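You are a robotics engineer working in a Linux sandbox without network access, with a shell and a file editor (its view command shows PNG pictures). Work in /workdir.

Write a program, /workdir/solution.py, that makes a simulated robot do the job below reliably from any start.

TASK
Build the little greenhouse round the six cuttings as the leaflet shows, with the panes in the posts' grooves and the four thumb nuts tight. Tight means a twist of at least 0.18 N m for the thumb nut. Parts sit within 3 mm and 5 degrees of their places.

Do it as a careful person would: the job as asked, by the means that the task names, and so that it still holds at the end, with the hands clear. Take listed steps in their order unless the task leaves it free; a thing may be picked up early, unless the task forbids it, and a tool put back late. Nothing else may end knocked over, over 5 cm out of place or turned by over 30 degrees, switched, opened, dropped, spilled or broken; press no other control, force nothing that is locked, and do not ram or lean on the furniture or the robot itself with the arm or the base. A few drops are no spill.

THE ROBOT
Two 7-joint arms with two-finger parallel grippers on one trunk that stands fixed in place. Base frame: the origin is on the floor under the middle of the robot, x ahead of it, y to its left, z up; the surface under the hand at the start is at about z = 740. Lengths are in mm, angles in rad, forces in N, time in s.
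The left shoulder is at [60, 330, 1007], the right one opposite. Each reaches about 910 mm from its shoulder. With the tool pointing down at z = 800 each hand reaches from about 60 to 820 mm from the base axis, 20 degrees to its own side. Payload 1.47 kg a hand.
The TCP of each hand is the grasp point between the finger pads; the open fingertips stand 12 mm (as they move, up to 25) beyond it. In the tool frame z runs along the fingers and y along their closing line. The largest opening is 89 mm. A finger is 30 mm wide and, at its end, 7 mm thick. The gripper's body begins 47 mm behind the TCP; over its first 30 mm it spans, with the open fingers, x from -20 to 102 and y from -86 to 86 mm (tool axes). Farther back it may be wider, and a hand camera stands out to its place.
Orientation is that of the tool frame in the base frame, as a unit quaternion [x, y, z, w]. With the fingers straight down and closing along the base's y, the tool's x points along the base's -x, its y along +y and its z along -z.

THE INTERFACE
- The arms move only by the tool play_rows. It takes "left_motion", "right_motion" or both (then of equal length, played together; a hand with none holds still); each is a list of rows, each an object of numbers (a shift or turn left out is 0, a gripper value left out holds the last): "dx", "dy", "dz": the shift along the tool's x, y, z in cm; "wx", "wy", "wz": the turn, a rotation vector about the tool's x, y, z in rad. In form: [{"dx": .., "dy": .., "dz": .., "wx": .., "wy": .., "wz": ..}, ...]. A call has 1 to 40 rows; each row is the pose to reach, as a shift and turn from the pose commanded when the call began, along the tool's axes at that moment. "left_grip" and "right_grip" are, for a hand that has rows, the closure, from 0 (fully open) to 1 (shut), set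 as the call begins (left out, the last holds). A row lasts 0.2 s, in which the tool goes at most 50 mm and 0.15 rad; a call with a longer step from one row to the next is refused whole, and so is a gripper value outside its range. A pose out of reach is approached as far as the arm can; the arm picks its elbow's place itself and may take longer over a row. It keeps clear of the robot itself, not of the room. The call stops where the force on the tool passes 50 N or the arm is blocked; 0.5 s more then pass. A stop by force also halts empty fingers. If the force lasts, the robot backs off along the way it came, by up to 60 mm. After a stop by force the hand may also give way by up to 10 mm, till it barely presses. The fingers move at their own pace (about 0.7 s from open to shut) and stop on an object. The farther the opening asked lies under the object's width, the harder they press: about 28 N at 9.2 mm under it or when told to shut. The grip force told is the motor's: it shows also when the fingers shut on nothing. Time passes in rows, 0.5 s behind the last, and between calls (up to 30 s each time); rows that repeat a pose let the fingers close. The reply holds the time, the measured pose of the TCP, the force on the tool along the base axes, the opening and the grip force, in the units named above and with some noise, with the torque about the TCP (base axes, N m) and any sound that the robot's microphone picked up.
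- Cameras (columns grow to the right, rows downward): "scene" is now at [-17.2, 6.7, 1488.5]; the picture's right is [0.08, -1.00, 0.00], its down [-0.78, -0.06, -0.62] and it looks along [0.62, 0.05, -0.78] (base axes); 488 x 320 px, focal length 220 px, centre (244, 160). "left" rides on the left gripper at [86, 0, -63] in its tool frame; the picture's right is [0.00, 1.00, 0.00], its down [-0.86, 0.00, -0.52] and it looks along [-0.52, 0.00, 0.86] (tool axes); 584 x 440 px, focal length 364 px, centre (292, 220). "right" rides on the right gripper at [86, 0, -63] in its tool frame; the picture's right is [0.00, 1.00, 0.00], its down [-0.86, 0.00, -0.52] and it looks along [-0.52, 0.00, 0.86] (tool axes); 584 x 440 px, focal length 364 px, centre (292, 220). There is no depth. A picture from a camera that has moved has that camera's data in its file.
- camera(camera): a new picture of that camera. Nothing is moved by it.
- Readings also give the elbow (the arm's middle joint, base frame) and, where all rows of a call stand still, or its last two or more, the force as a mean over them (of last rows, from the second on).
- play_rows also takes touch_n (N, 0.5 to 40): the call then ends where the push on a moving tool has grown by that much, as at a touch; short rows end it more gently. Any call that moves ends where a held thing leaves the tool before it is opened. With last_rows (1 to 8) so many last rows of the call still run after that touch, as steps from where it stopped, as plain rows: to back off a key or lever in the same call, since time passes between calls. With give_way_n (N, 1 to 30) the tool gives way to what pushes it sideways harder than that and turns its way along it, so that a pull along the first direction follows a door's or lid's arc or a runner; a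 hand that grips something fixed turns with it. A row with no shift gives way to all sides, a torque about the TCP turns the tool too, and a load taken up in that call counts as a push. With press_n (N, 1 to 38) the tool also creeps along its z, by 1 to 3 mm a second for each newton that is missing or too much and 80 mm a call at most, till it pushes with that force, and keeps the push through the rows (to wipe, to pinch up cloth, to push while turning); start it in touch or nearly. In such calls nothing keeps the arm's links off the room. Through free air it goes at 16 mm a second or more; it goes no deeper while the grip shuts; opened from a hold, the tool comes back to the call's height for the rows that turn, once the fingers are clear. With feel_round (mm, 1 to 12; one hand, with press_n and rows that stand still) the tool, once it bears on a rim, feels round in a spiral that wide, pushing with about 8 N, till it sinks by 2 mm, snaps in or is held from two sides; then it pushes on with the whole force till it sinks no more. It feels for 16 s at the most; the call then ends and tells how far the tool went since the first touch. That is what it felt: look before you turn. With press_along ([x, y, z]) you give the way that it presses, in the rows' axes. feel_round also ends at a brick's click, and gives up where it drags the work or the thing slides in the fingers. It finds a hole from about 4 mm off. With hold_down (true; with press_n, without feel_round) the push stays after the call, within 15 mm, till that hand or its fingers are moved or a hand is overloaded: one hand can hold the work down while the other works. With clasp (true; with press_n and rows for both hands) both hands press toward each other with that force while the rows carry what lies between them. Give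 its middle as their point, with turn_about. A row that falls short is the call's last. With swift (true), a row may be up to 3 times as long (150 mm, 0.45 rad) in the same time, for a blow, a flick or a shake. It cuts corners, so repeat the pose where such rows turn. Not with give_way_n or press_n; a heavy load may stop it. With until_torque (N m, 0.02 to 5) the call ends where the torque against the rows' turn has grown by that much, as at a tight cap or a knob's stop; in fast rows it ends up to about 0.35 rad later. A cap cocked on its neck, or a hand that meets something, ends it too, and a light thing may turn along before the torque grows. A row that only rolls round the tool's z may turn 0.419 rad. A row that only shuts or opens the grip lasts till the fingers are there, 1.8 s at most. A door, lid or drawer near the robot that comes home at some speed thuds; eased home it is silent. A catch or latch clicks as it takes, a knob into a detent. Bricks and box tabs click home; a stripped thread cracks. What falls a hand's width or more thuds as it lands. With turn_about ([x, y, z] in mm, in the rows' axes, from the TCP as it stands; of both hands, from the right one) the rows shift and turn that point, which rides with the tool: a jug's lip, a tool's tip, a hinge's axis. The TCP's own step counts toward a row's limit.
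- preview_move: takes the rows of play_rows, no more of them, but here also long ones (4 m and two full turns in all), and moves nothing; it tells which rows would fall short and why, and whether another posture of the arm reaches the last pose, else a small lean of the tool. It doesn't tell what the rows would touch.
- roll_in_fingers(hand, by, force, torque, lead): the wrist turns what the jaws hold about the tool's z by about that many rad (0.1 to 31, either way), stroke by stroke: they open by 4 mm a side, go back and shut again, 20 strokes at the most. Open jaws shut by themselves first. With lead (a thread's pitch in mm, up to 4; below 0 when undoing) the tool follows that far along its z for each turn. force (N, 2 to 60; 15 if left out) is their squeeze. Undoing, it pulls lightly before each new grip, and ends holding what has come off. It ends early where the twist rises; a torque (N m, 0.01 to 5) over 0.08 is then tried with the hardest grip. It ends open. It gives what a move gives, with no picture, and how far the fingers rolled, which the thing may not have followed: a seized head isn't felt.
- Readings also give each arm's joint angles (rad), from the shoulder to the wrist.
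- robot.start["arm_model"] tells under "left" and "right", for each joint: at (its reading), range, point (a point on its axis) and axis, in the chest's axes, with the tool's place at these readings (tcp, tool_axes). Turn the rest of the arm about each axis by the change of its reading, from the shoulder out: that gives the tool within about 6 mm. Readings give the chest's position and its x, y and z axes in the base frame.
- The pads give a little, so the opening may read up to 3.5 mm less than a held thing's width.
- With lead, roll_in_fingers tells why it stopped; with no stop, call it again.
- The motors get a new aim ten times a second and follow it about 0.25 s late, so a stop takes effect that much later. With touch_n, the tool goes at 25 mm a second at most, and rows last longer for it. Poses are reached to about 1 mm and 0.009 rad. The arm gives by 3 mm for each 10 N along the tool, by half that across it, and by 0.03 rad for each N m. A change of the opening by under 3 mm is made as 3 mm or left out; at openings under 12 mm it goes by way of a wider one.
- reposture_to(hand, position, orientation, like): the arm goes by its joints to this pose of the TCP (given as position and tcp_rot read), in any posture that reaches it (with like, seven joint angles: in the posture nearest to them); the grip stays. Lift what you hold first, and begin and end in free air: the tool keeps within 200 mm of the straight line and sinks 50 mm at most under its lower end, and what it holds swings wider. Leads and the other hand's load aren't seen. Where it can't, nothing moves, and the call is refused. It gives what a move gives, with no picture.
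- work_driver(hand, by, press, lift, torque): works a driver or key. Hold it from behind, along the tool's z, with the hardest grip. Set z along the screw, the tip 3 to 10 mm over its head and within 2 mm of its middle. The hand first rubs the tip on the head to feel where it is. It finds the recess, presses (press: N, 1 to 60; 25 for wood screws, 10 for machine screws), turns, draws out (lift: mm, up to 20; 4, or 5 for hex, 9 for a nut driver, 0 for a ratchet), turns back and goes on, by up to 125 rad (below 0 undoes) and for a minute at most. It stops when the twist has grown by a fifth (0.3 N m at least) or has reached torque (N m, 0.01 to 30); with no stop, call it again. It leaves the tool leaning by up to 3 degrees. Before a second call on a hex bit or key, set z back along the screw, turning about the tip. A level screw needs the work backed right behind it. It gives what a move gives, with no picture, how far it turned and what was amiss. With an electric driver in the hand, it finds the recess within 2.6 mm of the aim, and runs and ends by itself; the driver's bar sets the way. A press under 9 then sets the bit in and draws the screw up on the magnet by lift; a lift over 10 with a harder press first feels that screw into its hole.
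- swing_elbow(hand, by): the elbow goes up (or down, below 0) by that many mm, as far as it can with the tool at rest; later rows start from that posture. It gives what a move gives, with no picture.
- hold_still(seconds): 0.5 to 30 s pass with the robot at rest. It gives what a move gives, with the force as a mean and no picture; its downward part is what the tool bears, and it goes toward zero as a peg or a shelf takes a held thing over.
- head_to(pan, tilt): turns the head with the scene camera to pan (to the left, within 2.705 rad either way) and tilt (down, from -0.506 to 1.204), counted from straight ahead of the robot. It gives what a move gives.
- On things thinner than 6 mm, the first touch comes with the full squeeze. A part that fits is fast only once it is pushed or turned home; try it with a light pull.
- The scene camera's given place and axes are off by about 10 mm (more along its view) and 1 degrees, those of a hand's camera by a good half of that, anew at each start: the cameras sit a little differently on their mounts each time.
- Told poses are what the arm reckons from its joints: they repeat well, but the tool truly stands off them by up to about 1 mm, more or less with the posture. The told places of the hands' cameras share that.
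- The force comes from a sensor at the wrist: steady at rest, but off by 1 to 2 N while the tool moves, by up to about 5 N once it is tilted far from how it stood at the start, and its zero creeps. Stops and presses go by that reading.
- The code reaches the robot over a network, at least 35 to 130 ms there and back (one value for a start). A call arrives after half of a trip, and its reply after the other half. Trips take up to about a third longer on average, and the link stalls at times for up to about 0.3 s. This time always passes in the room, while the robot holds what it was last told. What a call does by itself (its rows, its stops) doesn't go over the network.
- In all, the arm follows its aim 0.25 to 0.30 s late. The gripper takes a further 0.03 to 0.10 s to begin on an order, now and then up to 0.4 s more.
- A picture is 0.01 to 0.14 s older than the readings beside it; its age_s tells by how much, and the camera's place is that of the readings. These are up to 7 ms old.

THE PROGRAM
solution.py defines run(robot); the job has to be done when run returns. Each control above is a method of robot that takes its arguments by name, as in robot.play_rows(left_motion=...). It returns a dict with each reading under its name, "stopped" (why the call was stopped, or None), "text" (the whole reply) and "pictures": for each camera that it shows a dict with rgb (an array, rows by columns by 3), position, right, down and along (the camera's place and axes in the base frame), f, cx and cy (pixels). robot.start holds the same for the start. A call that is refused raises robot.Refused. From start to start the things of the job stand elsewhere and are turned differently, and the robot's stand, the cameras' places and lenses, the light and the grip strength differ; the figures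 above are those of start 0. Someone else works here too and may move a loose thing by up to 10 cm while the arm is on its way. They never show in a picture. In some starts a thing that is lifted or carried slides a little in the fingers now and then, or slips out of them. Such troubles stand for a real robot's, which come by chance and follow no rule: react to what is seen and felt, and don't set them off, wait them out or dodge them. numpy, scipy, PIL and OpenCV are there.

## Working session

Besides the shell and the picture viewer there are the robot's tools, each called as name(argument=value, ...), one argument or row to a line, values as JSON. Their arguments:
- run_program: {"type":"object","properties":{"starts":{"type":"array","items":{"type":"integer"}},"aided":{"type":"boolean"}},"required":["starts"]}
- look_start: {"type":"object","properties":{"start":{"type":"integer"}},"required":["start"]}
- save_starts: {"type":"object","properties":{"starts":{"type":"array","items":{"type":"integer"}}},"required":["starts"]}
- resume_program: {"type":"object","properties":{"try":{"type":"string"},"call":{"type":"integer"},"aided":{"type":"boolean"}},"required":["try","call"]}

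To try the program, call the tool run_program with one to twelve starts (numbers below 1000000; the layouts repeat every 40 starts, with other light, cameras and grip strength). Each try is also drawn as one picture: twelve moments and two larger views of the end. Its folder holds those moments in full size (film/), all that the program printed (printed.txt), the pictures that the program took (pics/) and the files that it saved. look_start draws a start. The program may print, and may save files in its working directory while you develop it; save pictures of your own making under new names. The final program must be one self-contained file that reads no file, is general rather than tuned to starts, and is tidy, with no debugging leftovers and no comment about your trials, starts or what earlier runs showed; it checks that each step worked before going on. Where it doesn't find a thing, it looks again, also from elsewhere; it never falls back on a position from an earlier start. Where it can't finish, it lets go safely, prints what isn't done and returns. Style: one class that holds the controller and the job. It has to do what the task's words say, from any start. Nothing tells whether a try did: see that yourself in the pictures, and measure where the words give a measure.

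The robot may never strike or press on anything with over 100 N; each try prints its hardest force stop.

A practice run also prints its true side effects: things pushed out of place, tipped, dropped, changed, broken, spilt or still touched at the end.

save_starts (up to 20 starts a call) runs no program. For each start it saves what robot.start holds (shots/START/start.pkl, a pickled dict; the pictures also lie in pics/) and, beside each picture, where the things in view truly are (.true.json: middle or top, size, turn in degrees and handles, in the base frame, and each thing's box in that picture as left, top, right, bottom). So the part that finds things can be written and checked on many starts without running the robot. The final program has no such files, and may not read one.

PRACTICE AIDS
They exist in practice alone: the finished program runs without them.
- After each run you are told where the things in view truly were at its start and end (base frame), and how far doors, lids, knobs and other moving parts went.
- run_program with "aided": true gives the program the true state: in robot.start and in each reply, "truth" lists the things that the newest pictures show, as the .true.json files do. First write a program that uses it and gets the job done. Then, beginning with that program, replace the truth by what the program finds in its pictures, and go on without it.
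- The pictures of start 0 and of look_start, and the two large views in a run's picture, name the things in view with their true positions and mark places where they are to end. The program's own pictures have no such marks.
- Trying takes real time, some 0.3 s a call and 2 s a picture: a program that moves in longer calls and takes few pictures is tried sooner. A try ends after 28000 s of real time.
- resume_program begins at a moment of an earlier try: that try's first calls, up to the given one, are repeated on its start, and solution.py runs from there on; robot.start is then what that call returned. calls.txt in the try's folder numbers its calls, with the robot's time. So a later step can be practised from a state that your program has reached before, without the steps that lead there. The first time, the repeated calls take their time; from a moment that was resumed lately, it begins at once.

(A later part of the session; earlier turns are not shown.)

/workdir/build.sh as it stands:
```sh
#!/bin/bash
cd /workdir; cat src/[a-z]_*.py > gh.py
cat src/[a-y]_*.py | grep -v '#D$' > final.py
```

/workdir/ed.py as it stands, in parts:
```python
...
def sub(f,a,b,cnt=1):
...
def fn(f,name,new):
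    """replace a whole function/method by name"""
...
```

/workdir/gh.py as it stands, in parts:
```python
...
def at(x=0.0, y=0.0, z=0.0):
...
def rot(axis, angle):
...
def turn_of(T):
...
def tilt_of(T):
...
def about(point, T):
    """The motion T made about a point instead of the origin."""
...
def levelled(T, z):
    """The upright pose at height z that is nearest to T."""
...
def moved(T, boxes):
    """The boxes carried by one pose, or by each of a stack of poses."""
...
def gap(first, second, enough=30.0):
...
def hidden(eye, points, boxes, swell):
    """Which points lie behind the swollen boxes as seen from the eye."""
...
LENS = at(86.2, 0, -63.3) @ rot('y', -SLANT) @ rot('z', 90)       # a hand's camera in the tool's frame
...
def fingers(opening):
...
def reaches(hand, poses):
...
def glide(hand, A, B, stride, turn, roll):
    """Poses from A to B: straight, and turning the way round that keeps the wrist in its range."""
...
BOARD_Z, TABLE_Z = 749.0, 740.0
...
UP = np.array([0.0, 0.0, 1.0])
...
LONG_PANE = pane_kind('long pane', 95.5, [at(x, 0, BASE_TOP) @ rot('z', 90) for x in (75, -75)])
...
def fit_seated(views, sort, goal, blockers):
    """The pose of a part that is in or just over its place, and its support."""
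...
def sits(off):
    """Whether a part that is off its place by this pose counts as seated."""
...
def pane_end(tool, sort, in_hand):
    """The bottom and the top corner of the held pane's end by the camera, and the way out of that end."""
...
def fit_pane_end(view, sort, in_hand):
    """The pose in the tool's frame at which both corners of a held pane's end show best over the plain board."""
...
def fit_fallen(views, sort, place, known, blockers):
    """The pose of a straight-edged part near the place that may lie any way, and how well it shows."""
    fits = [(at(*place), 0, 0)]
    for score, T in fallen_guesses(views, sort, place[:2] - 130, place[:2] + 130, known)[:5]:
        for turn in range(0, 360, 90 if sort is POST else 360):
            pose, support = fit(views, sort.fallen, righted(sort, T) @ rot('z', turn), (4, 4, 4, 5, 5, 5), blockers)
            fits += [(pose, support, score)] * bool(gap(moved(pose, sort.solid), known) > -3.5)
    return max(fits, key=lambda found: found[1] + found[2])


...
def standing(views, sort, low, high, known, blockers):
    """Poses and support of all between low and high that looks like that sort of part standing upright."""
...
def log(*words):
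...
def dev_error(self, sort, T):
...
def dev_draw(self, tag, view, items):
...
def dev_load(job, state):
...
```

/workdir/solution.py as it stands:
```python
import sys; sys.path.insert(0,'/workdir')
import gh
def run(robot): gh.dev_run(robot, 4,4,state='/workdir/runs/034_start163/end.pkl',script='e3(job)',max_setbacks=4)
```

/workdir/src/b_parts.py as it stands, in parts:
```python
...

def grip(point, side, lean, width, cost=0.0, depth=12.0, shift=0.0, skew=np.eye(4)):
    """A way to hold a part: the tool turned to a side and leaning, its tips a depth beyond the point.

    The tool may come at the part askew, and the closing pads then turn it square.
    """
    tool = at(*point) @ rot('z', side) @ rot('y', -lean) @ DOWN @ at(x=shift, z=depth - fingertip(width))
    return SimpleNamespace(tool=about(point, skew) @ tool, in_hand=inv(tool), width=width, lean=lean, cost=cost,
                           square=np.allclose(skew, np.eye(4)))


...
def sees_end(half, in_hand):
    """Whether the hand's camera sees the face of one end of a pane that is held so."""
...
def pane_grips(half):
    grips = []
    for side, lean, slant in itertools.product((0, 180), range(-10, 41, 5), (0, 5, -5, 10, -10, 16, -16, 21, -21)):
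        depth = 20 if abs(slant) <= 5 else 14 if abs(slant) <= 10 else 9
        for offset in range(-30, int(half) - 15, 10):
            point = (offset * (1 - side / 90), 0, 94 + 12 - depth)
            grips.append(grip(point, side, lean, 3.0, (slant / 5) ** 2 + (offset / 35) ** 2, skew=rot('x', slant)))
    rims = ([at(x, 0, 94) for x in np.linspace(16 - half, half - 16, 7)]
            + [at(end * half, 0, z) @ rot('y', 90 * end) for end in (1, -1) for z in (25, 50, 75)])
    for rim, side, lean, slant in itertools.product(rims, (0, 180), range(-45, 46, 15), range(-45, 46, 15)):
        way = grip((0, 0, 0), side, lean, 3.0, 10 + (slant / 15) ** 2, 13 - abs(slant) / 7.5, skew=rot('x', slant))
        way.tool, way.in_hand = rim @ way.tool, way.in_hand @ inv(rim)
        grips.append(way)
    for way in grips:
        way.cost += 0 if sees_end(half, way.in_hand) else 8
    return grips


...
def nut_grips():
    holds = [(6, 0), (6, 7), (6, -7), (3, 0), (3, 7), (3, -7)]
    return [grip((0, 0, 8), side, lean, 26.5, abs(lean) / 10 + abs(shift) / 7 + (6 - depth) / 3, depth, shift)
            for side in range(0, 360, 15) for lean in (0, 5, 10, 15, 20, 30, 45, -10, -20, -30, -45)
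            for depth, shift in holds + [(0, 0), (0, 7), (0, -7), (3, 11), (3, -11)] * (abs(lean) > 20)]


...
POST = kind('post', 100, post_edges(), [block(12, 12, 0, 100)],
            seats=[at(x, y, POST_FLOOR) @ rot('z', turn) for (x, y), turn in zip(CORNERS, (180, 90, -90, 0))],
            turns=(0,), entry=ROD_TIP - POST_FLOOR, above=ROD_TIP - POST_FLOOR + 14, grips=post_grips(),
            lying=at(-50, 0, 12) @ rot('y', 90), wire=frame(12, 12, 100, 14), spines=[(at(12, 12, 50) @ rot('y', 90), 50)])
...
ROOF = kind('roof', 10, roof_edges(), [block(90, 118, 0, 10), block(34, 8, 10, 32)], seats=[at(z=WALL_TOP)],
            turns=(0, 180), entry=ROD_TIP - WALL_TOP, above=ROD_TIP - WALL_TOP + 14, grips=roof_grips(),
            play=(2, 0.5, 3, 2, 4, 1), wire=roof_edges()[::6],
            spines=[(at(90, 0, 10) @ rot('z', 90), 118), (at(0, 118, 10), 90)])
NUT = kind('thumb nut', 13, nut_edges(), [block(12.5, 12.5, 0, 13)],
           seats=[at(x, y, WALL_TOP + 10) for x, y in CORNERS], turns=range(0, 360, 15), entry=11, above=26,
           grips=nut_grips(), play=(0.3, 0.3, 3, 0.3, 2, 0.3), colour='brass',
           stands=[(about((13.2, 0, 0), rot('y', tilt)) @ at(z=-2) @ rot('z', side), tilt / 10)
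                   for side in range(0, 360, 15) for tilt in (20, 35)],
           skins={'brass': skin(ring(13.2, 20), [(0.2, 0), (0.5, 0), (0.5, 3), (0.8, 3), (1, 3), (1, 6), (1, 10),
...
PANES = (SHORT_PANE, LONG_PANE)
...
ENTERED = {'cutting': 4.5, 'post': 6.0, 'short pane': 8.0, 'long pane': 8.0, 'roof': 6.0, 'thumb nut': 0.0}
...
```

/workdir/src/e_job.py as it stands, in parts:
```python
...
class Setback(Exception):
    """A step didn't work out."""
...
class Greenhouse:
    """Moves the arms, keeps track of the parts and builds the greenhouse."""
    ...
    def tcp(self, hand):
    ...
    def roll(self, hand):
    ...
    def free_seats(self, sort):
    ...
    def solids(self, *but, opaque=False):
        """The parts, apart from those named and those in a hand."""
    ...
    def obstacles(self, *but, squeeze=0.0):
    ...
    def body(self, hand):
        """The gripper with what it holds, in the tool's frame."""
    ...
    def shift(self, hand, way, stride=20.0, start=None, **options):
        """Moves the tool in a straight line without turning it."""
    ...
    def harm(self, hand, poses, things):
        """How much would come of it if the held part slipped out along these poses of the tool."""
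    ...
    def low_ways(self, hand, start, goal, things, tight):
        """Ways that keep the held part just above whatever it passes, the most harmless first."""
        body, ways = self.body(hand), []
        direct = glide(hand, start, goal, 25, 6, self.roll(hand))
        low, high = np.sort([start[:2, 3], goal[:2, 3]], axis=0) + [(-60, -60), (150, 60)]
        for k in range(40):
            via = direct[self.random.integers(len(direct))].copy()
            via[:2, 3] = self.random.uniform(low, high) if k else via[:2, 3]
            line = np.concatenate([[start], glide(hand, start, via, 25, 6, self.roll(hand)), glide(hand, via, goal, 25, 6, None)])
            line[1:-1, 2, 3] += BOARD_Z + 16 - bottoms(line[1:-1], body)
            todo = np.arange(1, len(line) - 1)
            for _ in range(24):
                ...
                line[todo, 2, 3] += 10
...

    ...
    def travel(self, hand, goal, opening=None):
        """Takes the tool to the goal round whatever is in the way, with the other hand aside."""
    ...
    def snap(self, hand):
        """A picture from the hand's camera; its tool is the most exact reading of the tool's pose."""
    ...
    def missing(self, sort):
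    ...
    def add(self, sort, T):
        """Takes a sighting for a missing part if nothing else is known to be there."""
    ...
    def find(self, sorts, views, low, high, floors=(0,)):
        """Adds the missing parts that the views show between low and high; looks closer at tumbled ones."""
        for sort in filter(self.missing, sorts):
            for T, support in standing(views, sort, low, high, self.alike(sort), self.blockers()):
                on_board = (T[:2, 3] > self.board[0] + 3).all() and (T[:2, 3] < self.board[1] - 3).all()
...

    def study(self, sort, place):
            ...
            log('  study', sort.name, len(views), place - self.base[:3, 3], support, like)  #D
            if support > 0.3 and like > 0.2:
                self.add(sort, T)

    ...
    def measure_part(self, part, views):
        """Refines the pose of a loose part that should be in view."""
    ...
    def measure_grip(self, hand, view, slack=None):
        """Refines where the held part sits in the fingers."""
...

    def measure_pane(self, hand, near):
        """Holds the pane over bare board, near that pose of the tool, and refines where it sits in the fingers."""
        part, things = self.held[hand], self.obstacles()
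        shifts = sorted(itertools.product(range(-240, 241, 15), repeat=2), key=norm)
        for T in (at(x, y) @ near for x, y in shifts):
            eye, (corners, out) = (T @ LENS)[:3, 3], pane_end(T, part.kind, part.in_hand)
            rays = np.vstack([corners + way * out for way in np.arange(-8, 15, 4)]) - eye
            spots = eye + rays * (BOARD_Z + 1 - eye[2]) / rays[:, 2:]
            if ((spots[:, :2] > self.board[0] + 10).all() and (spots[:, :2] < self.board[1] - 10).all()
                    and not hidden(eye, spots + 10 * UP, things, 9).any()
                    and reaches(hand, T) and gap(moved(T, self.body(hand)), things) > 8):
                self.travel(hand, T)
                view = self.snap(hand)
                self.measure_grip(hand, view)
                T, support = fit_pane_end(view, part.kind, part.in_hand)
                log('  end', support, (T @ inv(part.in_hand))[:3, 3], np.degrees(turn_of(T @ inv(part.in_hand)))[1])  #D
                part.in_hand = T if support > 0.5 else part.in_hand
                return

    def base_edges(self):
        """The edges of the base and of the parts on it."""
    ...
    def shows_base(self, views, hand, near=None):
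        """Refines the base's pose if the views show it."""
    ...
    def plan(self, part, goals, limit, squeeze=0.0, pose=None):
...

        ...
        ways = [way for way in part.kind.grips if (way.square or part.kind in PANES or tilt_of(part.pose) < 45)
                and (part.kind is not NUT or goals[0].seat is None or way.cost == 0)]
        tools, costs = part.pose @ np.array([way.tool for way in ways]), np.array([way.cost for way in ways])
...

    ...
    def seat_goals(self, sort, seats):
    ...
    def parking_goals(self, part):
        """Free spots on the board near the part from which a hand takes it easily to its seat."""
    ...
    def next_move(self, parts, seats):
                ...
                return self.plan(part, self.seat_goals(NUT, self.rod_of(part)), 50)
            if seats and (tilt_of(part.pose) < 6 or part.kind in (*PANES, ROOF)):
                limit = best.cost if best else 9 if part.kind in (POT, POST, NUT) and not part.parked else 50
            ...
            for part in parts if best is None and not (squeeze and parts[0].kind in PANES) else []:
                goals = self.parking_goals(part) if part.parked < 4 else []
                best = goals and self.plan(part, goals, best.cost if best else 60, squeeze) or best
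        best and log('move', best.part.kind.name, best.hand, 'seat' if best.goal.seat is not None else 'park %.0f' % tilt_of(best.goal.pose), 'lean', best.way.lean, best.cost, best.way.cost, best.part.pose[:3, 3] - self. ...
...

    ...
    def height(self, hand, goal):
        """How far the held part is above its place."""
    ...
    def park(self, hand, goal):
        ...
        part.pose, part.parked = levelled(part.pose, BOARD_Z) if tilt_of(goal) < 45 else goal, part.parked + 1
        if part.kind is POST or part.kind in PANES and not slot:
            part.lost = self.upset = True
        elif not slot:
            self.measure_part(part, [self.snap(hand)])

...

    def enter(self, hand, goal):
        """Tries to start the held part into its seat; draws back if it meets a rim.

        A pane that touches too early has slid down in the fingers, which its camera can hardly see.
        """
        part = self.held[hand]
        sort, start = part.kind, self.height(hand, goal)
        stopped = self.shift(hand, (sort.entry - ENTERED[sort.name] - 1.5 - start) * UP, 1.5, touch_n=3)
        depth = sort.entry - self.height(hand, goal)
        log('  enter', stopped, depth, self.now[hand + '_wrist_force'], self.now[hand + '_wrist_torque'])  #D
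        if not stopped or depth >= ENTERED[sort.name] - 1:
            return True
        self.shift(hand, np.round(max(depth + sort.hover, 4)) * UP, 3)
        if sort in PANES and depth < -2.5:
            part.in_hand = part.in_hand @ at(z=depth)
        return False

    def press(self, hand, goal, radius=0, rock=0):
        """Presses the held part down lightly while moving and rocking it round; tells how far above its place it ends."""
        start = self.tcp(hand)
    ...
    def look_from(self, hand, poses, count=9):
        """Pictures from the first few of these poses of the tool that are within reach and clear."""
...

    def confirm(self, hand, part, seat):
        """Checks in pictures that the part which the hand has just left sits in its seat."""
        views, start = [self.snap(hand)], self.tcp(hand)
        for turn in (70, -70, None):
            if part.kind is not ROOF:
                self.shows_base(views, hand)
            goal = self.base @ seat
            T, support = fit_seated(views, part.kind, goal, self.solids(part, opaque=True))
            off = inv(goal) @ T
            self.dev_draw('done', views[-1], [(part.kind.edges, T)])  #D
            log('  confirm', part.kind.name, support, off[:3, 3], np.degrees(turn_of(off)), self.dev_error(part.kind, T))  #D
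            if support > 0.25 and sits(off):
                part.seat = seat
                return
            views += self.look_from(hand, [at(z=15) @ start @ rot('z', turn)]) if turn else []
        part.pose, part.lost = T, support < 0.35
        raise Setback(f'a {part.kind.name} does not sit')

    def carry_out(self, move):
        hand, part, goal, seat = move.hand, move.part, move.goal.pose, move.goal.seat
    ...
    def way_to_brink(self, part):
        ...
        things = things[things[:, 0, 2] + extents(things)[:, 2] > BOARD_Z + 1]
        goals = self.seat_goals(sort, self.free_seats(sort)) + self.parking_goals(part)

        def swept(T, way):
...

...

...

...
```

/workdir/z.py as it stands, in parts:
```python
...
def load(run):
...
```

View /workdir/v/a.png

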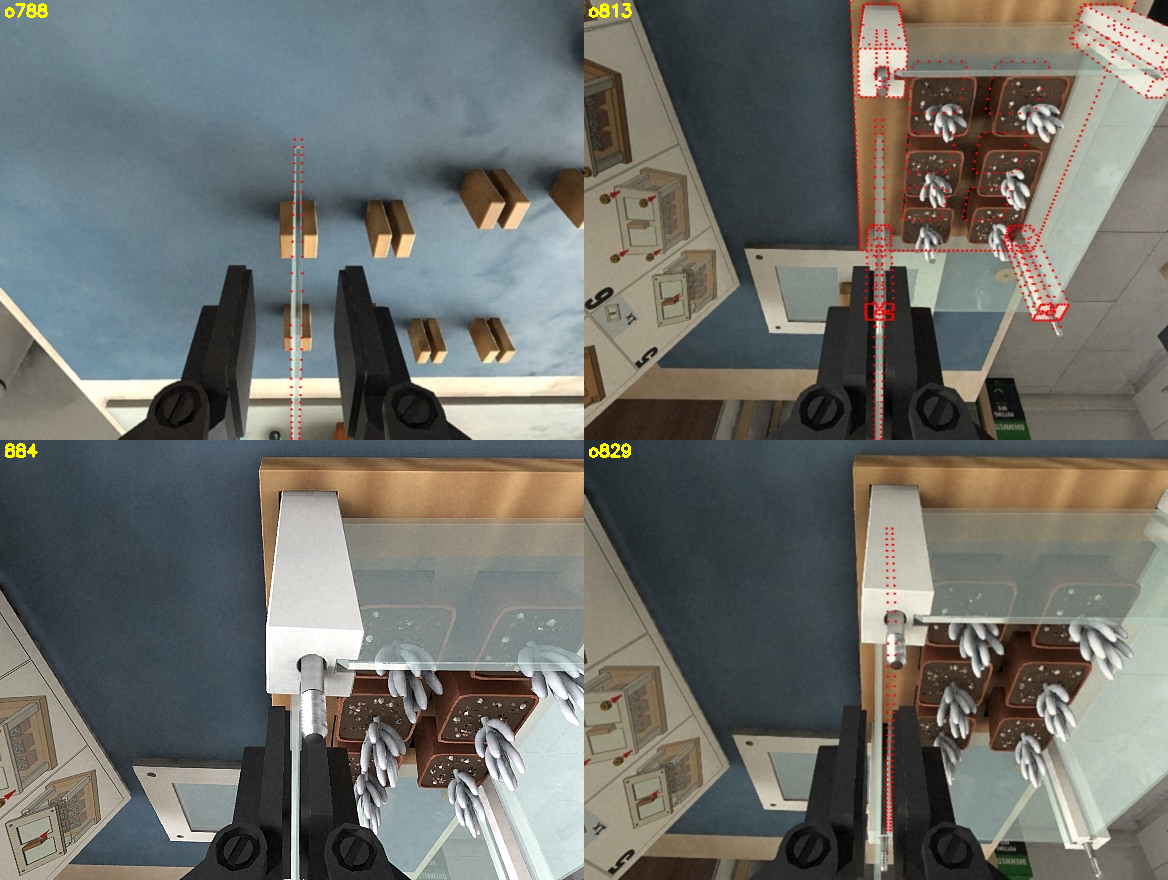

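```bash
cd /workdir && for f in runs/03[0-5]*/log.txt runs/02[7-9]*/log.txt; do awk -v f=$f '/ move /{k=$4" "$5} / enter /&&k~/pane/{print substr(f,6,12), k, $0}' $f; done | cut -c1-120 | tail -60; cat z.py | head -50
```

```text
032_start163 short pane 474 772s  enter None 9.08 [0.3, 0.0, -0.4] [0.02, 0.03, 0.01]
032_start163 short pane 500 814s  enter None 9.77 [0.9, -0.1, -0.7] [0.04, 0.1, 0.0]
032_start163 long pane 529 867s  enter None 9.25 [0.3, 0.0, -0.7] [0.04, 0.03, 0.0]
032_start163 long pane 551 903s  enter touch@13 5.08 [0.6, -1.1, 0.2] [0.06, 0.03, 0.0]
032_start163 long pane 554 908s  enter touch@13 5.02 [0.5, -1.0, -0.4] [-0.02, 0.02, 0.0]
032_start163 long pane 560 915s  enter touch@10 0.06 [0.5, 0.9, 0.2] [0.05, 0.02, 0.03]
032_start163 long pane 565 921s  enter None 8.80 [0.6, 0.1, -0.7] [0.02, 0.06, 0.04]
032_start164 short pane 510 878s  enter None 9.87 [0.8, -0.4, -0.2] [0.03, 0.11, 0.0]
032_start164 short pane 539 920s  enter touch@11 1.50 [0.6, 0.2, 0.7] [-0.02, 0.1, -0.01]
032_start164 short pane 546 930s  enter touch@12 2.98 [1.2, -0.1, 1.5] [0.05, 0.19, -0.01]
032_start164 short pane 557 944s  enter touch@13 6.93 [1.4, -0.2, 1.2] [0.04, 0.09, -0.02]
032_start164 short pane 566 956s  enter touch@13 6.94 [0.8, -0.1, 1.2] [0.03, 0.12, -0.01]
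032_start164 short pane 602 1016s  enter touch@13 3.61 [1.0, -0.1, 0.4] [0.03, 0.12, -0.01]
032_start164 short pane 609 1026s  enter touch@12 3.18 [1.2, 0.0, 0.0] [-0.03, 0.07, 0.0]
032_start166 short pane 484 818s  enter touch@8 -3.18 [0.5, 0.0, -0.1] [-0.01, 0.12, 0.03]
032_start166 short pane 493 826s  enter touch@8 -3.70 [0.4, 0.0, 0.1] [0.01, 0.08, 0.02]
032_start166 short pane 502 837s  enter touch@11 2.20 [0.5, 0.2, -0.2] [0.0, -0.04, 0.01]
032_start166 short pane 509 845s  enter touch@10 0.20 [0.4, 0.0, -0.1] [0.0, 0.07, 0.02]
032_start166 short pane 553 908s  enter None 9.36 [0.9, -0.1, -0.8] [0.02, 0.13, 0.01]
032_start166 short pane 577 946s  enter None 9.54 [0.7, -0.4, -0.7] [0.06, 0.09, 0.05]
032_start166 long pane 602 984s  enter None 10.09 [0.6, -0.5, -0.8] [0.09, 0.08, 0.03]
032_start166 long pane 626 1020s  enter None 9.32 [0.7, -0.4, -1.0] [0.08, 0.1, 0.06]
035_start163 short pane 541 914s  enter None 9.07 [0.1, -0.4, -0.7] [0.05, 0.01, 0.01]
035_start163 short pane 608 1046s  enter None 9.45 [0.4, 0.3, -0.7] [-0.01, 0.03, 0.0]
035_start163 short pane 681 1199s  enter None 9.32 [0.7, 0.2, -0.9] [0.02, 0.02, -0.02]
035_start163 long pane 709 1252s  enter None 10.44 [0.4, -0.1, -1.1] [0.06, 0.01, -0.01]
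035_start163 long pane 735 1297s  enter touch@4 -6.67 [0.2, -1.0, -0.9] [-0.03, 0.05, 0.03]
035_start163 long pane 743 1306s  enter None 7.48 [0.2, -2.0, 1.2] [0.22, 0.05, 0.02]
035_start163 long pane 803 1426s  enter touch@9 -0.50 [0.7, -1.2, -0.4] [-0.03, 0.05, -0.02]
035_start163 long pane 809 1433s  enter touch@5 -6.78 [0.7, -1.1, -0.8] [0.01, 0.08, -0.01]
035_start163 long pane 815 1441s  enter None 8.07 [0.5, -1.5, 1.1] [0.25, 0.09, 0.03]
027_start120 short pane 338 545s  enter None 9.46 [-0.5, 0.5, -0.1] [-0.07, -0.05, -0.02]
027_start120 short pane 364 584s  enter None 9.59 [-0.3, 0.2, -0.5] [0.0, -0.01, -0.03]
027_start120 long pane 389 619s  enter None 9.93 [-0.4, 0.3, -0.8] [-0.02, -0.06, -0.01]
027_start120 long pane 417 660s  enter None 9.73 [-0.4, 1.1, -1.0] [-0.02, -0.02, -0.03]
027_start121 short pane 485 782s  enter None 9.77 [-0.6, -0.1, -0.1] [-0.01, -0.07, -0.01]
027_start121 short pane 512 825s  enter None 9.36 [-0.3, -0.1, -0.1] [-0.01, -0.03, -0.01]
027_start121 long pane 540 872s  enter touch@4 -8.76 [0.0, -1.0, 0.1] [-0.01, -0.08, -0.04]
027_start121 long pane 548 884s  enter None 9.34 [-0.4, 0.0, -0.3] [0.0, -0.05, -0.01]
027_start121 long pane 572 919s  enter None 9.18 [0.0, -0.3, -0.2] [-0.02, 0.0, -0.01]
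027_start122 short pane 373 602s  enter None 9.83 [0.0, -0.3, -0.3] [0.04, 0.01, 0.0]
027_start122 short pane 401 647s  enter None 9.39 [0.3, 0.0, -0.7] [-0.01, 0.07, 0.02]
027_start122 long pane 428 696s  enter None 9.34 [-0.1, -0.1, -0.8] [0.04, 0.0, 0.01]
027_start122 long pane 451 731s  enter touch@12 4.97 [0.5, 0.0, -0.4] [-0.01, 0.08, 0.04]
027_start122 long pane 455 737s  enter None 9.17 [0.1, -0.3, -0.6] [0.01, 0.02, 0.0]
027_start148 short pane 407 689s  enter None 9.55 [0.4, 0.7, 0.1] [-0.09, 0.07, 0.0]
027_start148 short pane 435 728s  enter None 8.72 [0.9, 0.8, -0.6] [-0.12, 0.11, -0.04]
027_start148 long pane 462 766s  enter None 10.06 [0.9, 0.7, -0.3] [-0.09, 0.14, 0.01]
027_start148 long pane 488 806s  enter None 9.53 [0.3, 0.9, 0.4] [-0.18, 0.04, 0.01]
import sys,glob,cv2,numpy as np,pickle,json
from types import SimpleNamespace
import gh
from gh import *
KIND={k.name:k for k in STEPS}
def rundir(run):
    a,b=(run.split(':')+[''])[:2]; return glob.glob('/workdir/runs/%03d_*%s'%(int(a),b))[0]
def load(run):
    d=rundir(run); V=[]
    with open(d+'/views.pkl','rb') as f:
        while True:
            try: V.append(pickle.load(f))
            except EOFError: break
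    P=sorted(p for p in glob.glob(d+'/pics/*.png') if 'scene' not in p and not p.split('/')[-1].startswith('000'))[-len(V):]
    for v,p in zip(V,P): v['file']=p
    return {v['n']:v for v in V}
def view_of(v):
    rgb=cv2.imread(v['file'])[:,:,::-1]; j=json.load(open(v['file'][:-3]+'json'))
    j=dict(j); j['rgb']=rgb
    for a,b in (('focal','f'),):
        if a in j: j[b]=j[a]
    w=make_view(j,at(),v.get('balance',1)); w.pose=v['pose']; w.tool=v['tool']; w.fingers=moved(w.tool,fingers(v['w'])); w.raw=rgb; w.rec=v
    return w
def crop(w,centre,half,zoom,items=(),pts=()):
    cx,cy=np.round(centre).astype(int); hx,hy=half
    im=cv2.warpAffine(np.ascontiguousarray(w.raw),np.array([[zoom,0,(hx-cx+0.5)*zoom-0.5],[0,zoom,(hy-cy+0.5)*zoom-0.5]],float),(2*hx*zoom,2*hy*zoom),flags=cv2.INTER_CUBIC)
    allp=[(p,(0,255,0)) for p in pts]
    for edges,T in items:
        P,_,_,s=facing(w.pose[:3,3],edges,T); allp+=[(p,(255,0,0)) for p in P[s]]
    for p,c in allp:
        u=(project(w,np.array(p,float))[0]-[cx-hx,cy-hy]+0.5)*zoom-0.5
        if abs(u).max()<3000: cv2.circle(im,tuple(np.round(u*16).astype(int).tolist()),20,c,-1,cv2.LINE_AA,4)
    return im
def sheet(ims,c=4,name='a'):
    ims=list(ims)
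    while len(ims)%c and len(ims)>c: ims.append(0*ims[0])
    cv2.imwrite('/workdir/v/%s.png'%name,np.vstack([np.hstack(ims[i:i+c]) for i in range(0,len(ims),c)])[:,:,::-1])
def studies(pat):
    for f in sorted(glob.glob('/workdir/runs/%s/study*.pkl'%pat)):
        name,place,views,truth,blockers=pickle.load(open(f,'rb'))
        for w in views:
            w.image=w.image.astype(np.float32); w.slopes=slopes(w.image); w.raw=np.clip(w.image,0,255).astype('u1')
        yield SimpleNamespace(file=f,tag=f.split('start')[1].replace('/study',':')[:-4],sort=KIND[name],place=place,views=views,truth=truth,blockers=blockers)
def truth_of(s,T):
    c=carry(T,[0,0,{'cutting':42,'roof':16}.get(s.sort.name,s.sort.top/2)]); near=[t for t in s.truth if s.sort.name in t['name'] and norm(c-t['centre'])<40]
    return '%s t%d/%d'%(np.round(c-near[0]['centre'],1),tilt_of(T),near[0]['tilt']) if near else 't%d z%d'%(tilt_of(T),c[2])
def label(im,t):
    cv2.putText(im,t,(2,12),0,.42,(255,255,0),1,cv2.LINE_AA); return im
```

```bash
cd /workdir && cat > t20.py <<'E'
from z import *
V=load('35'); v=V[797]
job=Greenhouse(SimpleNamespace(start={})); dev_load(job,'runs/035_start163/end.pkl')
part=[p for p in job.parts if p.kind is LONG_PANE and p.seat is LONG_PANE.seats[0]][0]
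hand='right'; job.held[hand]=part; part.in_hand=v['held'][1]
print(sees_end(95.5,part.in_hand), part.in_hand)
near=v['tool']; things=job.obstacles()
import collections; c=collections.Counter()
for x,y in itertools.product(range(-240,241,15),repeat=2):
    T=at(x,y)@near
    eye, (corners, out) = (T @ LENS)[:3, 3], pane_end(T, part.kind, part.in_hand)
    rays = np.vstack([corners + way * out for way in np.arange(-8, 15, 4)]) - eye
    spots = eye + rays * (BOARD_Z + 1 - eye[2]) / rays[:, 2:]
    c[(bool((spots[:, :2] > job.board[0] + 10).all() and (spots[:, :2] < job.board[1] - 10).all()), not hidden(eye, spots + 10 * UP, things, 9).any(), reaches(hand,T), gap(moved(T, job.body(hand)), things) > 8)]+=1
print(c); print(spots-T[:3,3], eye-T[:3,3])
E
python3 t20.py
```

```text
True [[  0.98   0.    -0.17 -54.04]
 [  0.    -1.     0.     0.  ]
 [ -0.17   0.    -0.98 109.32]
 [  0.     0.     0.     1.  ]]
Counter({(True, False, False, np.True_): 361, (True, False, True, np.True_): 321, (False, True, True, np.True_): 143, (False, False, False, np.True_): 123, (True, False, False, np.False_): 54, (False, False, True, np.True_): 46, (True, True, False, np.True_): 20, (False, False, False, np.False_): 12, (False, True, False, np.True_): 9})
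[[  -0.32   67.71 -245.31]
 [  -2.58  356.62 -245.31]
 [  -0.25   59.61 -245.31]
 [  -2.4   333.84 -245.31]
 [  -0.19   51.5  -245.31]
 [  -2.23  311.06 -245.31]
 [  -0.13   43.4  -245.31]
 [  -2.05  288.29 -245.31]
 [  -0.06   35.29 -245.31]
 [  -1.87  265.53 -245.31]
 [   0.     27.19 -245.31]
 [  -1.69  242.77 -245.31]] [  0.71 -95.97  47.19]
```

```bash
cd /workdir && cat ed.py && cat > p1.py <<'E'
from ed import *
sub(B,'''def grip(point, side, lean, width, cost=0.0, depth=12.0, shift=0.0, skew=np.eye(4)):
    """A way to hold a part: the tool turned to a side and leaning, its tips a depth beyond the point.

    The tool may come at the part askew, and the closing pads then turn it square.
    """''','''def grip(point, side, lean, width, cost=0.0, depth=12.0, shift=0.0, skew=np.eye(4), rough=False):
    """A way to hold a part: the tool turned to a side and leaning, its tips a depth beyond the point.

    The tool may come at the part askew, and the closing pads then turn it square.
    A rough grip serves only to set the part down where it can be taken better.
    """''')
sub(B,'''                           square=np.allclose(skew, np.eye(4)))''','''                           square=np.allclose(skew, np.eye(4)), rough=rough)''')
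sub(B,'''        way = grip((0, 0, 0), side, lean, 3.0, 10 + (slant / 15) ** 2, 13 - abs(slant) / 7.5, skew=rot('x', slant))
        way.tool, way.in_hand = rim @ way.tool, way.in_hand @ inv(rim)
        grips.append(way)
    for way in grips:
        way.cost += 0 if sees_end(half, way.in_hand) else 8
    return grips''','''        way = grip((0, 0, 0), side, lean, 3.0, 4 + (slant / 15) ** 2, 13 - abs(slant) / 7.5, 0, rot('x', slant), True)
        way.tool, way.in_hand = rim @ way.tool, way.in_hand @ inv(rim)
        grips.append(way)
    for way in grips:
        way.cost += 0 if way.rough or sees_end(half, way.in_hand) else 8
    return grips''')
sub(B,'''    return [grip((0, 0, 8), side, lean, 26.5, abs(lean) / 10 + abs(shift) / 7 + (6 - depth) / 3, depth, shift)
''','''    return [grip((0, 0, 8), side, lean, 26.5, abs(lean) / 10 + abs(shift) / 7 + (6 - depth) / 3, depth, shift,
                 rough=(lean, depth, shift) != (0, 6, 0))
''')
sub(J,'''                and (part.kind is not NUT or goals[0].seat is None or way.cost == 0)]''','''                and not (way.rough and goals[0].seat is not None)]''')
sub(J,'''            if seats and (tilt_of(part.pose) < 6 or part.kind in (*PANES, ROOF)):''','''            if seats and (tilt_of(part.pose) < 6 or part.kind is ROOF):''')
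sub(J,'''        goals = self.seat_goals(sort, self.free_seats(sort)) + self.parking_goals(part)
''','''        goals = self.parking_goals(part)
''')
sub(J,'''        if part.kind is POST or part.kind in PANES and not slot:
            part.lost = self.upset = True
        elif not slot:
            self.measure_part(part, [self.snap(hand)])''','''        if part.kind is POST or part.kind in PANES:
            part.lost = self.upset = True
        else:
            self.measure_part(part, [self.snap(hand)])''')
sub(J,'''        for sort in filter(self.missing, sorts):
            for T, support in standing(''','''        for sort in [sort for sort in sorts if self.missing(sort) and not (sort in PANES and self.holders)]:
            for T, support in standing(''')
sub(J,'''            if support > 0.3 and like > 0.2:
                self.add(sort, T)''','''            if support > 0.3 and like > 0.2:
                self.add(sort, levelled(T, BOARD_Z) if tilt_of(T) < 4 and abs(T[2, 3] - BOARD_Z) < 3 else T)''')
sub(C,'''gap(moved(pose, sort.solid), known) > -3.5)''','''gap(moved(pose, sort.solid), known) > -5.5)''')
fn(J,'measure_pane','''    def measure_pane(self, hand, near):
        """Holds the pane over bare board, near that pose of the tool, and refines where it sits in the fingers."""
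        part, things = self.held[hand], self.obstacles()
        moves = itertools.product(range(-240, 241, 20), range(-240, 241, 20), (0, -50, -100), (0, 30, -30, 60, -60))
        for x, y, z, turn in sorted(moves, key=lambda move: norm(np.multiply(move, (1, 1, 1, 3)))):
            T = at(x, y, z) @ about(near[:3, 3], rot('z', turn)) @ near
            eye, (corners, out) = (T @ LENS)[:3, 3], pane_end(T, part.kind, part.in_hand)
            rays = np.vstack([corners + way * out for way in np.arange(-8, 15, 4)]) - eye
            spots = eye + rays * (BOARD_Z + 1 - eye[2]) / rays[:, 2:]
            if ((spots[:, :2] > self.board[0] + 10).all() and (spots[:, :2] < self.board[1] - 10).all()
                    and not hidden(eye, spots + 10 * UP, things, 9).any()
                    and reaches(hand, T) and gap(moved(T, self.body(hand)), things) > 8):
                self.travel(hand, T)
                view = self.snap(hand)
                self.measure_grip(hand, view)
                T, support = fit_pane_end(view, part.kind, part.in_hand)
                log('  end', x, y, z, turn, support, (T @ inv(part.in_hand))[:3, 3], np.degrees(turn_of(T @ inv(part.in_hand)))[1])  #D
                part.in_hand = T if support > 0.5 else part.in_hand
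                return
''')
fn(J,'enter','''    def enter(self, hand, goal):
        """Tries to start the held part into its seat; draws back if it meets a rim.

        A pane that touches too early has slid down in the fingers, which its camera can hardly see.
        One that rests on a post with one end turns in the fingers, which only the torque shows.
        """
        part, torque = self.held[hand], np.array(self.now[hand + '_wrist_torque'])
        sort, start = part.kind, self.height(hand, goal)
        stopped = self.shift(hand, (sort.entry - ENTERED[sort.name] - 1.5 - start) * UP, 1.5, touch_n=3)
        depth = sort.entry - self.height(hand, goal)
        turned = sort in PANES and abs((self.now[hand + '_wrist_torque'] - torque) @ goal[:3, 1]) > 0.15
        log('  enter', stopped, depth, self.now[hand + '_wrist_force'], self.now[hand + '_wrist_torque'] - torque)  #D
        if not turned and (not stopped or depth >= ENTERED[sort.name] - 1):
            return True
        self.shift(hand, np.round(max(depth + sort.hover, 4)) * UP, 3)
        if sort in PANES and depth < -2.5:
            part.in_hand = part.in_hand @ at(z=depth)
        return False
''')
fn(J,'confirm','''    def confirm(self, hand, part, seat):
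        """Checks in pictures that the part which the hand has just left sits in its seat; a pane shows that from aside."""
        sort, above = part.kind, at(z=15) @ self.tcp(hand)
        views = self.look_from(hand, [above @ at(y=side) for side in (60, -60)]) if sort in PANES else [self.snap(hand)]
        for turn in (70, -70, None):
            if sort is not ROOF:
                self.shows_base(views, hand)
            goal = self.base @ seat
            T, support = fit_seated(views, sort, goal, self.solids(part, opaque=True))
            off = inv(goal) @ T
            views and self.dev_draw('done', views[-1], [(sort.edges, T)])  #D
            log('  confirm', sort.name, support, off[:3, 3], np.degrees(turn_of(off)), self.dev_error(sort, T))  #D
            if support > (0.35 if sort in PANES else 0.25) and sits(off):
                part.seat = seat
                return
            views += self.look_from(hand, [above @ rot('z', turn)]) if turn else []
        part.pose, part.lost = T, support < 0.35
        raise Setback(f'a {sort.name} does not sit')
''')
sub(J,'''        body, ways = self.body(hand), []
        direct = glide(hand, start, goal, 25, 6, self.roll(hand))
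''','''        body, direct = self.body(hand), glide(hand, start, goal, 26, 6.5, self.roll(hand))
        ways = [(self.harm(hand, direct, things), [])]
''')
sub(J,'''        """Ways that keep the held part just above whatever it passes, the most harmless first."""''','''        """The straight way and ways that keep the held part just above whatever it passes, the most harmless first."""''')
E
python3 p1.py && ./build.sh && grep -n "in_view" src/e_job.py | head -3; cat sims.sh; sed -n 1,200p sim.py | head -90
```

```text
A='/workdir/src/a_geo.py'; B='/workdir/src/b_parts.py'; C='/workdir/src/c_sight.py'; J='/workdir/src/e_job.py'; Z='/workdir/src/z_dev.py'
def sub(f,a,b,cnt=1):
    s=open(f).read(); assert a in s,(f,a); open(f,'w').write(s.replace(a,b,cnt))
def fn(f,name,new):
    """replace a whole function/method by name"""
    import re
    s=open(f).read(); m=re.search(r'^( *)(@staticmethod\n *)?def %s\('%name,s,re.M); assert m,name
    ind=m.group(1); rest=s[m.end():]
    e=re.search(r'\n\n+(?=%s(?:def |class |@|# -|[A-Z_]+[ ,])|def |class |[A-Z_]+[ ,])'%ind,rest)
    end=m.end()+(e.start()+1 if e else len(rest))
    new=new.strip('\n')+'\n' if new.strip() else ''
    tail=s[end:] if new else s[end:].lstrip('\n')
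    open(f,'w').write(s[:m.start()]+new+tail)
472:        blockers = joined(shrunk(self.solids(opaque=True), 2.5), self.in_view(hand, views))
483:    def in_view(self, hand, views):
497:            T, support = fit(views, ROD_EDGES, tip, (1, 1, 0.3, 0.1, 0.1, 0.1), self.in_view(hand, views), (4, 3, 2))
python3 sim.py $(seq 0 2 39) > /tmp/s1.txt 2>&1 & python3 sim.py $(seq 1 2 39) > /tmp/s2.txt 2>&1; wait; cat /tmp/s1.txt /tmp/s2.txt | sort -n
import sys,time,gh
from gh import *
from lay import things
class Fake(Greenhouse):
    def __init__(s,n):
        s.T={h:at(330,500*SIDES[h],1080)@DOWN for h in SIDES}
        super().__init__(SimpleNamespace(start={})); s.out=[]
        T=things(n); X0,Y0=max([t['centre'][:2] for t in T if 'post' in t['name']],key=lambda c:c[1]); xb,yb=X0+135,Y0-405
        s.base=s.base_home=at(xb,yb,749); low=np.array([xb-204,yb-450.]); high=np.array([xb+300,yb+450.]); s.board=low,high
        beside = [(low[0], high[0], y, y + way * 400, TABLE_Z, TABLE_Z + height) for way, rim in ((-1, low[1]), (1, high[1])) for y, height in ((rim + 95 * way, 68), (rim + 120 * way, 110))]
        s.fixtures=joined(furniture(low,high),moved(at(xb+152,yb,749)@rot('y',20),solid((-2,150,-212,212,-20,235))))
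        for t in T:
            k=[k for k in STEPS if k.name in t['name']]
            if not k: continue
            k=k[0]; y=t['yaw']; r=(y+45)%90-45
            R=rot('z',y-90*(k is ROOF))
            if t['tilt']: R=rot('y',-t['tilt']) if k is NUT else rot('z',r)@rot('x',t['tilt']) if t['tilt']>45 else rot('x',t['tilt'])@rot('z',r)
            P=at(*t['centre'])@R@at(z=-t['size'][2]/2)
            if not t['tilt']: P[2,3]=749
            s.parts.append(SimpleNamespace(kind=k,pose=P,seat=None,lost=False,parked=0,in_hand=None,width=None))
            if k in PANES: s.holders.append(P); s.fixtures=joined(s.fixtures,moved(P,solid(*[block(8,10,0,22,q*k.solid[0,4,0]*2/3) for q in (1,-1)])))
        while len(s.loose(NUT))<4:
            P=at(xb+s.random.uniform(-190,100),yb+s.random.uniform(-440,440),749) if len(s.loose(NUT))<3 else at(xb+s.random.uniform(-20,100),yb-s.random.uniform(150,190),749)
            if gap(moved(at(z=3)@P,NUT.solid),s.obstacles())>2.9 and gap(moved(P,NUT.solid),joined(s.solids(),moved(s.base,BASE.solid)))>12: s.parts.append(SimpleNamespace(kind=NUT,pose=P,seat=None,lost=False,parked=0,in_hand=None,width=None))
        s.out.append('%d (%d,%d)'%(n,xb,yb))
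    def tcp(s,h): return s.T[h]
    def winding(s,h): return 0
    def roll(s,h): return arm_state(h,s.T[h])[2][0]
    def play(s,h,poses,start=None,opening=None,**k):
        if opening: s.opening[h]=opening
        poses=list(poses)
        if poses: s.T[h]=poses[-1]
    def dev_setback(s,t): raise RuntimeError(t)
    def next_move(s,a,b):
        if len(s.out)>22: raise Setback('loop')
        return super().next_move(a,b)
    def carry_out(s,m):
        h,p,w,g=m.hand,m.part,m.way,m.goal
        s.travel(h,p.pose@w.tool@at(z=-BACK_OFF),s.opening_for(p,w)); sk=np.degrees(norm(turn_of(w.in_hand@w.tool)))
        s.T[h]=p.pose@w.tool; s.held[h],p.in_hand,p.width=p,w.in_hand,w.width
        s.travel(h,at(z=g.above if g.seat is not None else 16)@g.pose@inv(w.in_hand)); s.held[h]=None; p.seat=g.seat; p.pose=g.pose if g.seat is not None or tilt_of(g.pose)>45 else levelled(g.pose,BOARD_Z); p.parked+=g.seat is None
        s.T[h]=g.pose@inv(w.in_hand)@at(z=-BACK_OFF); s.opening[h]=w.width+RELEASE
        if g.seat is None or m.cost>6 or abs(w.lean)>15 or sk>1 or p.kind in PANES+(ROOF,):
            s.out.append('%s%s%s%d%s:%.0f'%({'cutting':'c','post':'p','short pane':'S','long pane':'L','roof':'R','thumb nut':'n'}[p.kind.name],('_' if tilt_of(g.pose)>45 else '*%d'%tilt_of(g.pose)) if g.seat is None else '',h[0],w.lean,'~%d'%round(sk) if sk>1 else '',m.cost))
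    def slide_base(s,goal,grips,ease=0):
        h,w=s.pinch_for(goal,grips); s.out.append('drag%d'%apart(goal,s.base)); 
        if gap(moved([at(z=3)@goal,at(z=3,x=(goal-s.base)[0,3]/2)@s.base],BASE.solid),s.solids(*[p for p in s.parts if p.seat is not None]))<3: s.out.append('HIT!')
        s.base=goal
import os
if not os.environ.get('V'): gh.log=gh.print=lambda *a:None
def main():
  for n in (map(int,sys.argv[1:]) if sys.argv[1:] else range(40)):
    j=Fake(n); t=time.time()
    try:
        for st in j.stages()[1:-1]: st()
    except (Setback,RuntimeError) as e: j.out.append('FAIL '+str(e))
    print(' '.join(j.out),'%.0fs'%(time.time()-t),flush=True)
if __name__=='__main__': main()
```

```bash
cd /workdir && cp final.py solution.py && python3 -c "import solution" && (nohup python3 sim.py $(seq 0 39) > /tmp/s1.txt 2>&1 &)
```

```text
(no output)
```

run_program(
  starts=[211,202],
)

```text
start 211: the program ran to its end; ended at 1206 s after 682 calls; force stops 0; side effects: none; picture: runs/036_start211/film.png
truly, at the start (base frame, mm): cocoon cutting middle [475.0, 132.0, 791.0], turned -165.0 degrees; cocoon cutting middle [450.0, -213.0, 791.0], turned 174.0 degrees; cocoon cutting middle [455.0, -325.0, 791.0], turned 90.0 degrees; cocoon cutting middle [426.0, -84.0, 791.0], turned -178.0 degrees; cocoon cutting middle [557.0, -196.0, 791.0], turned 172.0 degrees; cocoon cutting middle [579.0, -341.0, 791.0], turned 2.0 degrees; corner post middle [480.0, 470.0, 799.0], turned 0.0 degrees; corner post middle [480.0, 408.0, 799.0], turned -180.0 degrees; corner post middle [480.0, 346.0, 799.0], turned -90.0 degrees; corner post middle [480.0, 284.0, 799.0], turned 90.0 degrees; long pane middle [735.0, -235.0, 796.0], turned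 -90.0 degrees; long pane middle [690.0, -235.0, 796.0], turned -90.0 degrees; short pane middle [645.0, -235.0, 796.0], turned -90.0 degrees; short pane middle [600.0, -235.0, 796.0], turned -90.0 degrees; greenhouse roof middle [645.0, 365.0, 765.0], turned -90.0 degrees; thumb nut middle [459.0, 217.0, 755.0], turned -172.0 degrees
truly, at the end (base frame, mm): cocoon cutting middle [570.0, 122.0, 805.0], turned -90.0 degrees; cocoon cutting middle [567.0, 7.0, 805.0], turned -90.0 degrees; cocoon cutting middle [631.0, 66.0, 805.0], turned 90.0 degrees; cocoon cutting middle [631.0, 8.0, 805.0], turned -90.0 degrees; cocoon cutting middle [568.0, 66.0, 805.0], turned -91.0 degrees; cocoon cutting middle [631.0, 123.0, 805.0], turned 90.0 degrees; corner post middle [524.0, -38.0, 816.0], turned 2.0 degrees; corner post middle [675.0, 167.0, 816.0], turned -180.0 degrees; corner post middle [524.0, 169.0, 816.0], turned -90.0 degrees; corner post middle [674.0, -39.0, 816.0], turned 90.0 degrees; long pane middle [523.0, 67.0, 818.0], turned -90.0 degrees; long pane middle [463.0, 67.0, 766.0], turned -98.0 degrees; short pane middle [601.0, 168.0, 818.0], turned 0.0 degrees; short pane middle [599.0, -38.0, 818.0], turned 179.0 degrees; greenhouse roof middle [645.0, 365.0, 765.0], turned -90.0 degrees; thumb nut middle [459.0, 217.0, 755.0], turned -172.0 degrees
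Setback: a long pane does not go into its seat
Setback: a long pane does not sit
Setback: a long pane slipped out
Setback: no hand can take the next part
Setback: no hand can take the next part
Setback: no hand can take the next part
Setback: no hand can take the next part
Setback: no hand can take the next part
Setback: no hand can take the next part
Setback: no hand can take the next part
Setback: no hand can take the next part
Setback: no hand can take the next part
Setback: no hand can take the next part
Setback: no hand can take the next part
Stopped: no hand can take the next part
Not done: 1 x long pane
Not done: 1 x roof
Not done: 4 x thumb nut

start 202: the program ran to its end; ended at 1964 s after 775 calls; force stops 0; side effects: none; picture: runs/036_start202/film.png
truly, at the start (base frame, mm): cocoon cutting middle [535.0, -75.0, 791.0], turned -74.0 degrees; cocoon cutting middle [555.0, -240.0, 791.0], turned 0.0 degrees; cocoon cutting middle [533.0, -413.0, 785.0], turned 21.0 degrees; cocoon cutting middle [676.0, -117.0, 791.0], turned 179.0 degrees; cocoon cutting middle [606.0, -371.0, 791.0], turned 76.0 degrees; cocoon cutting middle [686.0, -354.0, 791.0], turned 76.0 degrees; corner post middle [580.0, 470.0, 799.0], turned 0.0 degrees; corner post middle [580.0, 408.0, 799.0], turned -180.0 degrees; corner post middle [580.0, 346.0, 799.0], turned -90.0 degrees; corner post middle [580.0, 284.0, 799.0], turned 90.0 degrees; long pane middle [835.0, -235.0, 796.0], turned -90.0 degrees; long pane middle [790.0, -235.0, 796.0], turned -90.0 degrees; short pane middle [745.0, -235.0, 796.0], turned -90.0 degrees; short pane middle [700.0, -235.0, 796.0], turned -90.0 degrees; greenhouse roof middle [764.0, 457.0, 765.0], turned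 4.0 degrees; thumb nut middle [744.0, 320.0, 755.0], turned -111.0 degrees
truly, at the end (base frame, mm): cocoon cutting middle [686.0, 64.0, 805.0], turned 0.0 degrees; cocoon cutting middle [685.0, 123.0, 805.0], turned 90.0 degrees; cocoon cutting middle [686.0, 7.0, 805.0], turned 0.0 degrees; cocoon cutting middle [749.0, 122.0, 805.0], turned 180.0 degrees; cocoon cutting middle [747.0, 64.0, 805.0], turned 90.0 degrees; cocoon cutting middle [748.0, 7.0, 805.0], turned -90.0 degrees; corner post middle [642.0, 167.0, 816.0], turned -90.0 degrees; corner post middle [641.0, -39.0, 816.0], turned 0.0 degrees; long pane middle [791.0, 64.0, 818.0], turned -90.0 degrees; long pane middle [641.0, 63.0, 818.0], turned 90.0 degrees; short pane middle [718.0, 167.0, 818.0], turned 179.0 degrees; short pane middle [716.0, -38.0, 818.0], turned 180.0 degrees; greenhouse roof middle [716.0, 64.0, 882.0], turned -90.0 degrees; thumb nut middle [640.0, -38.0, 882.0], turned 145.0 degrees; thumb nut middle [642.0, 168.0, 882.0], turned -175.0 degrees; thumb nut middle [792.0, 167.0, 882.0], turned 103.0 degrees
Setback: a cutting is not where it was
Setback: a cutting slipped out
The greenhouse is built and its four nuts are tight.
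```

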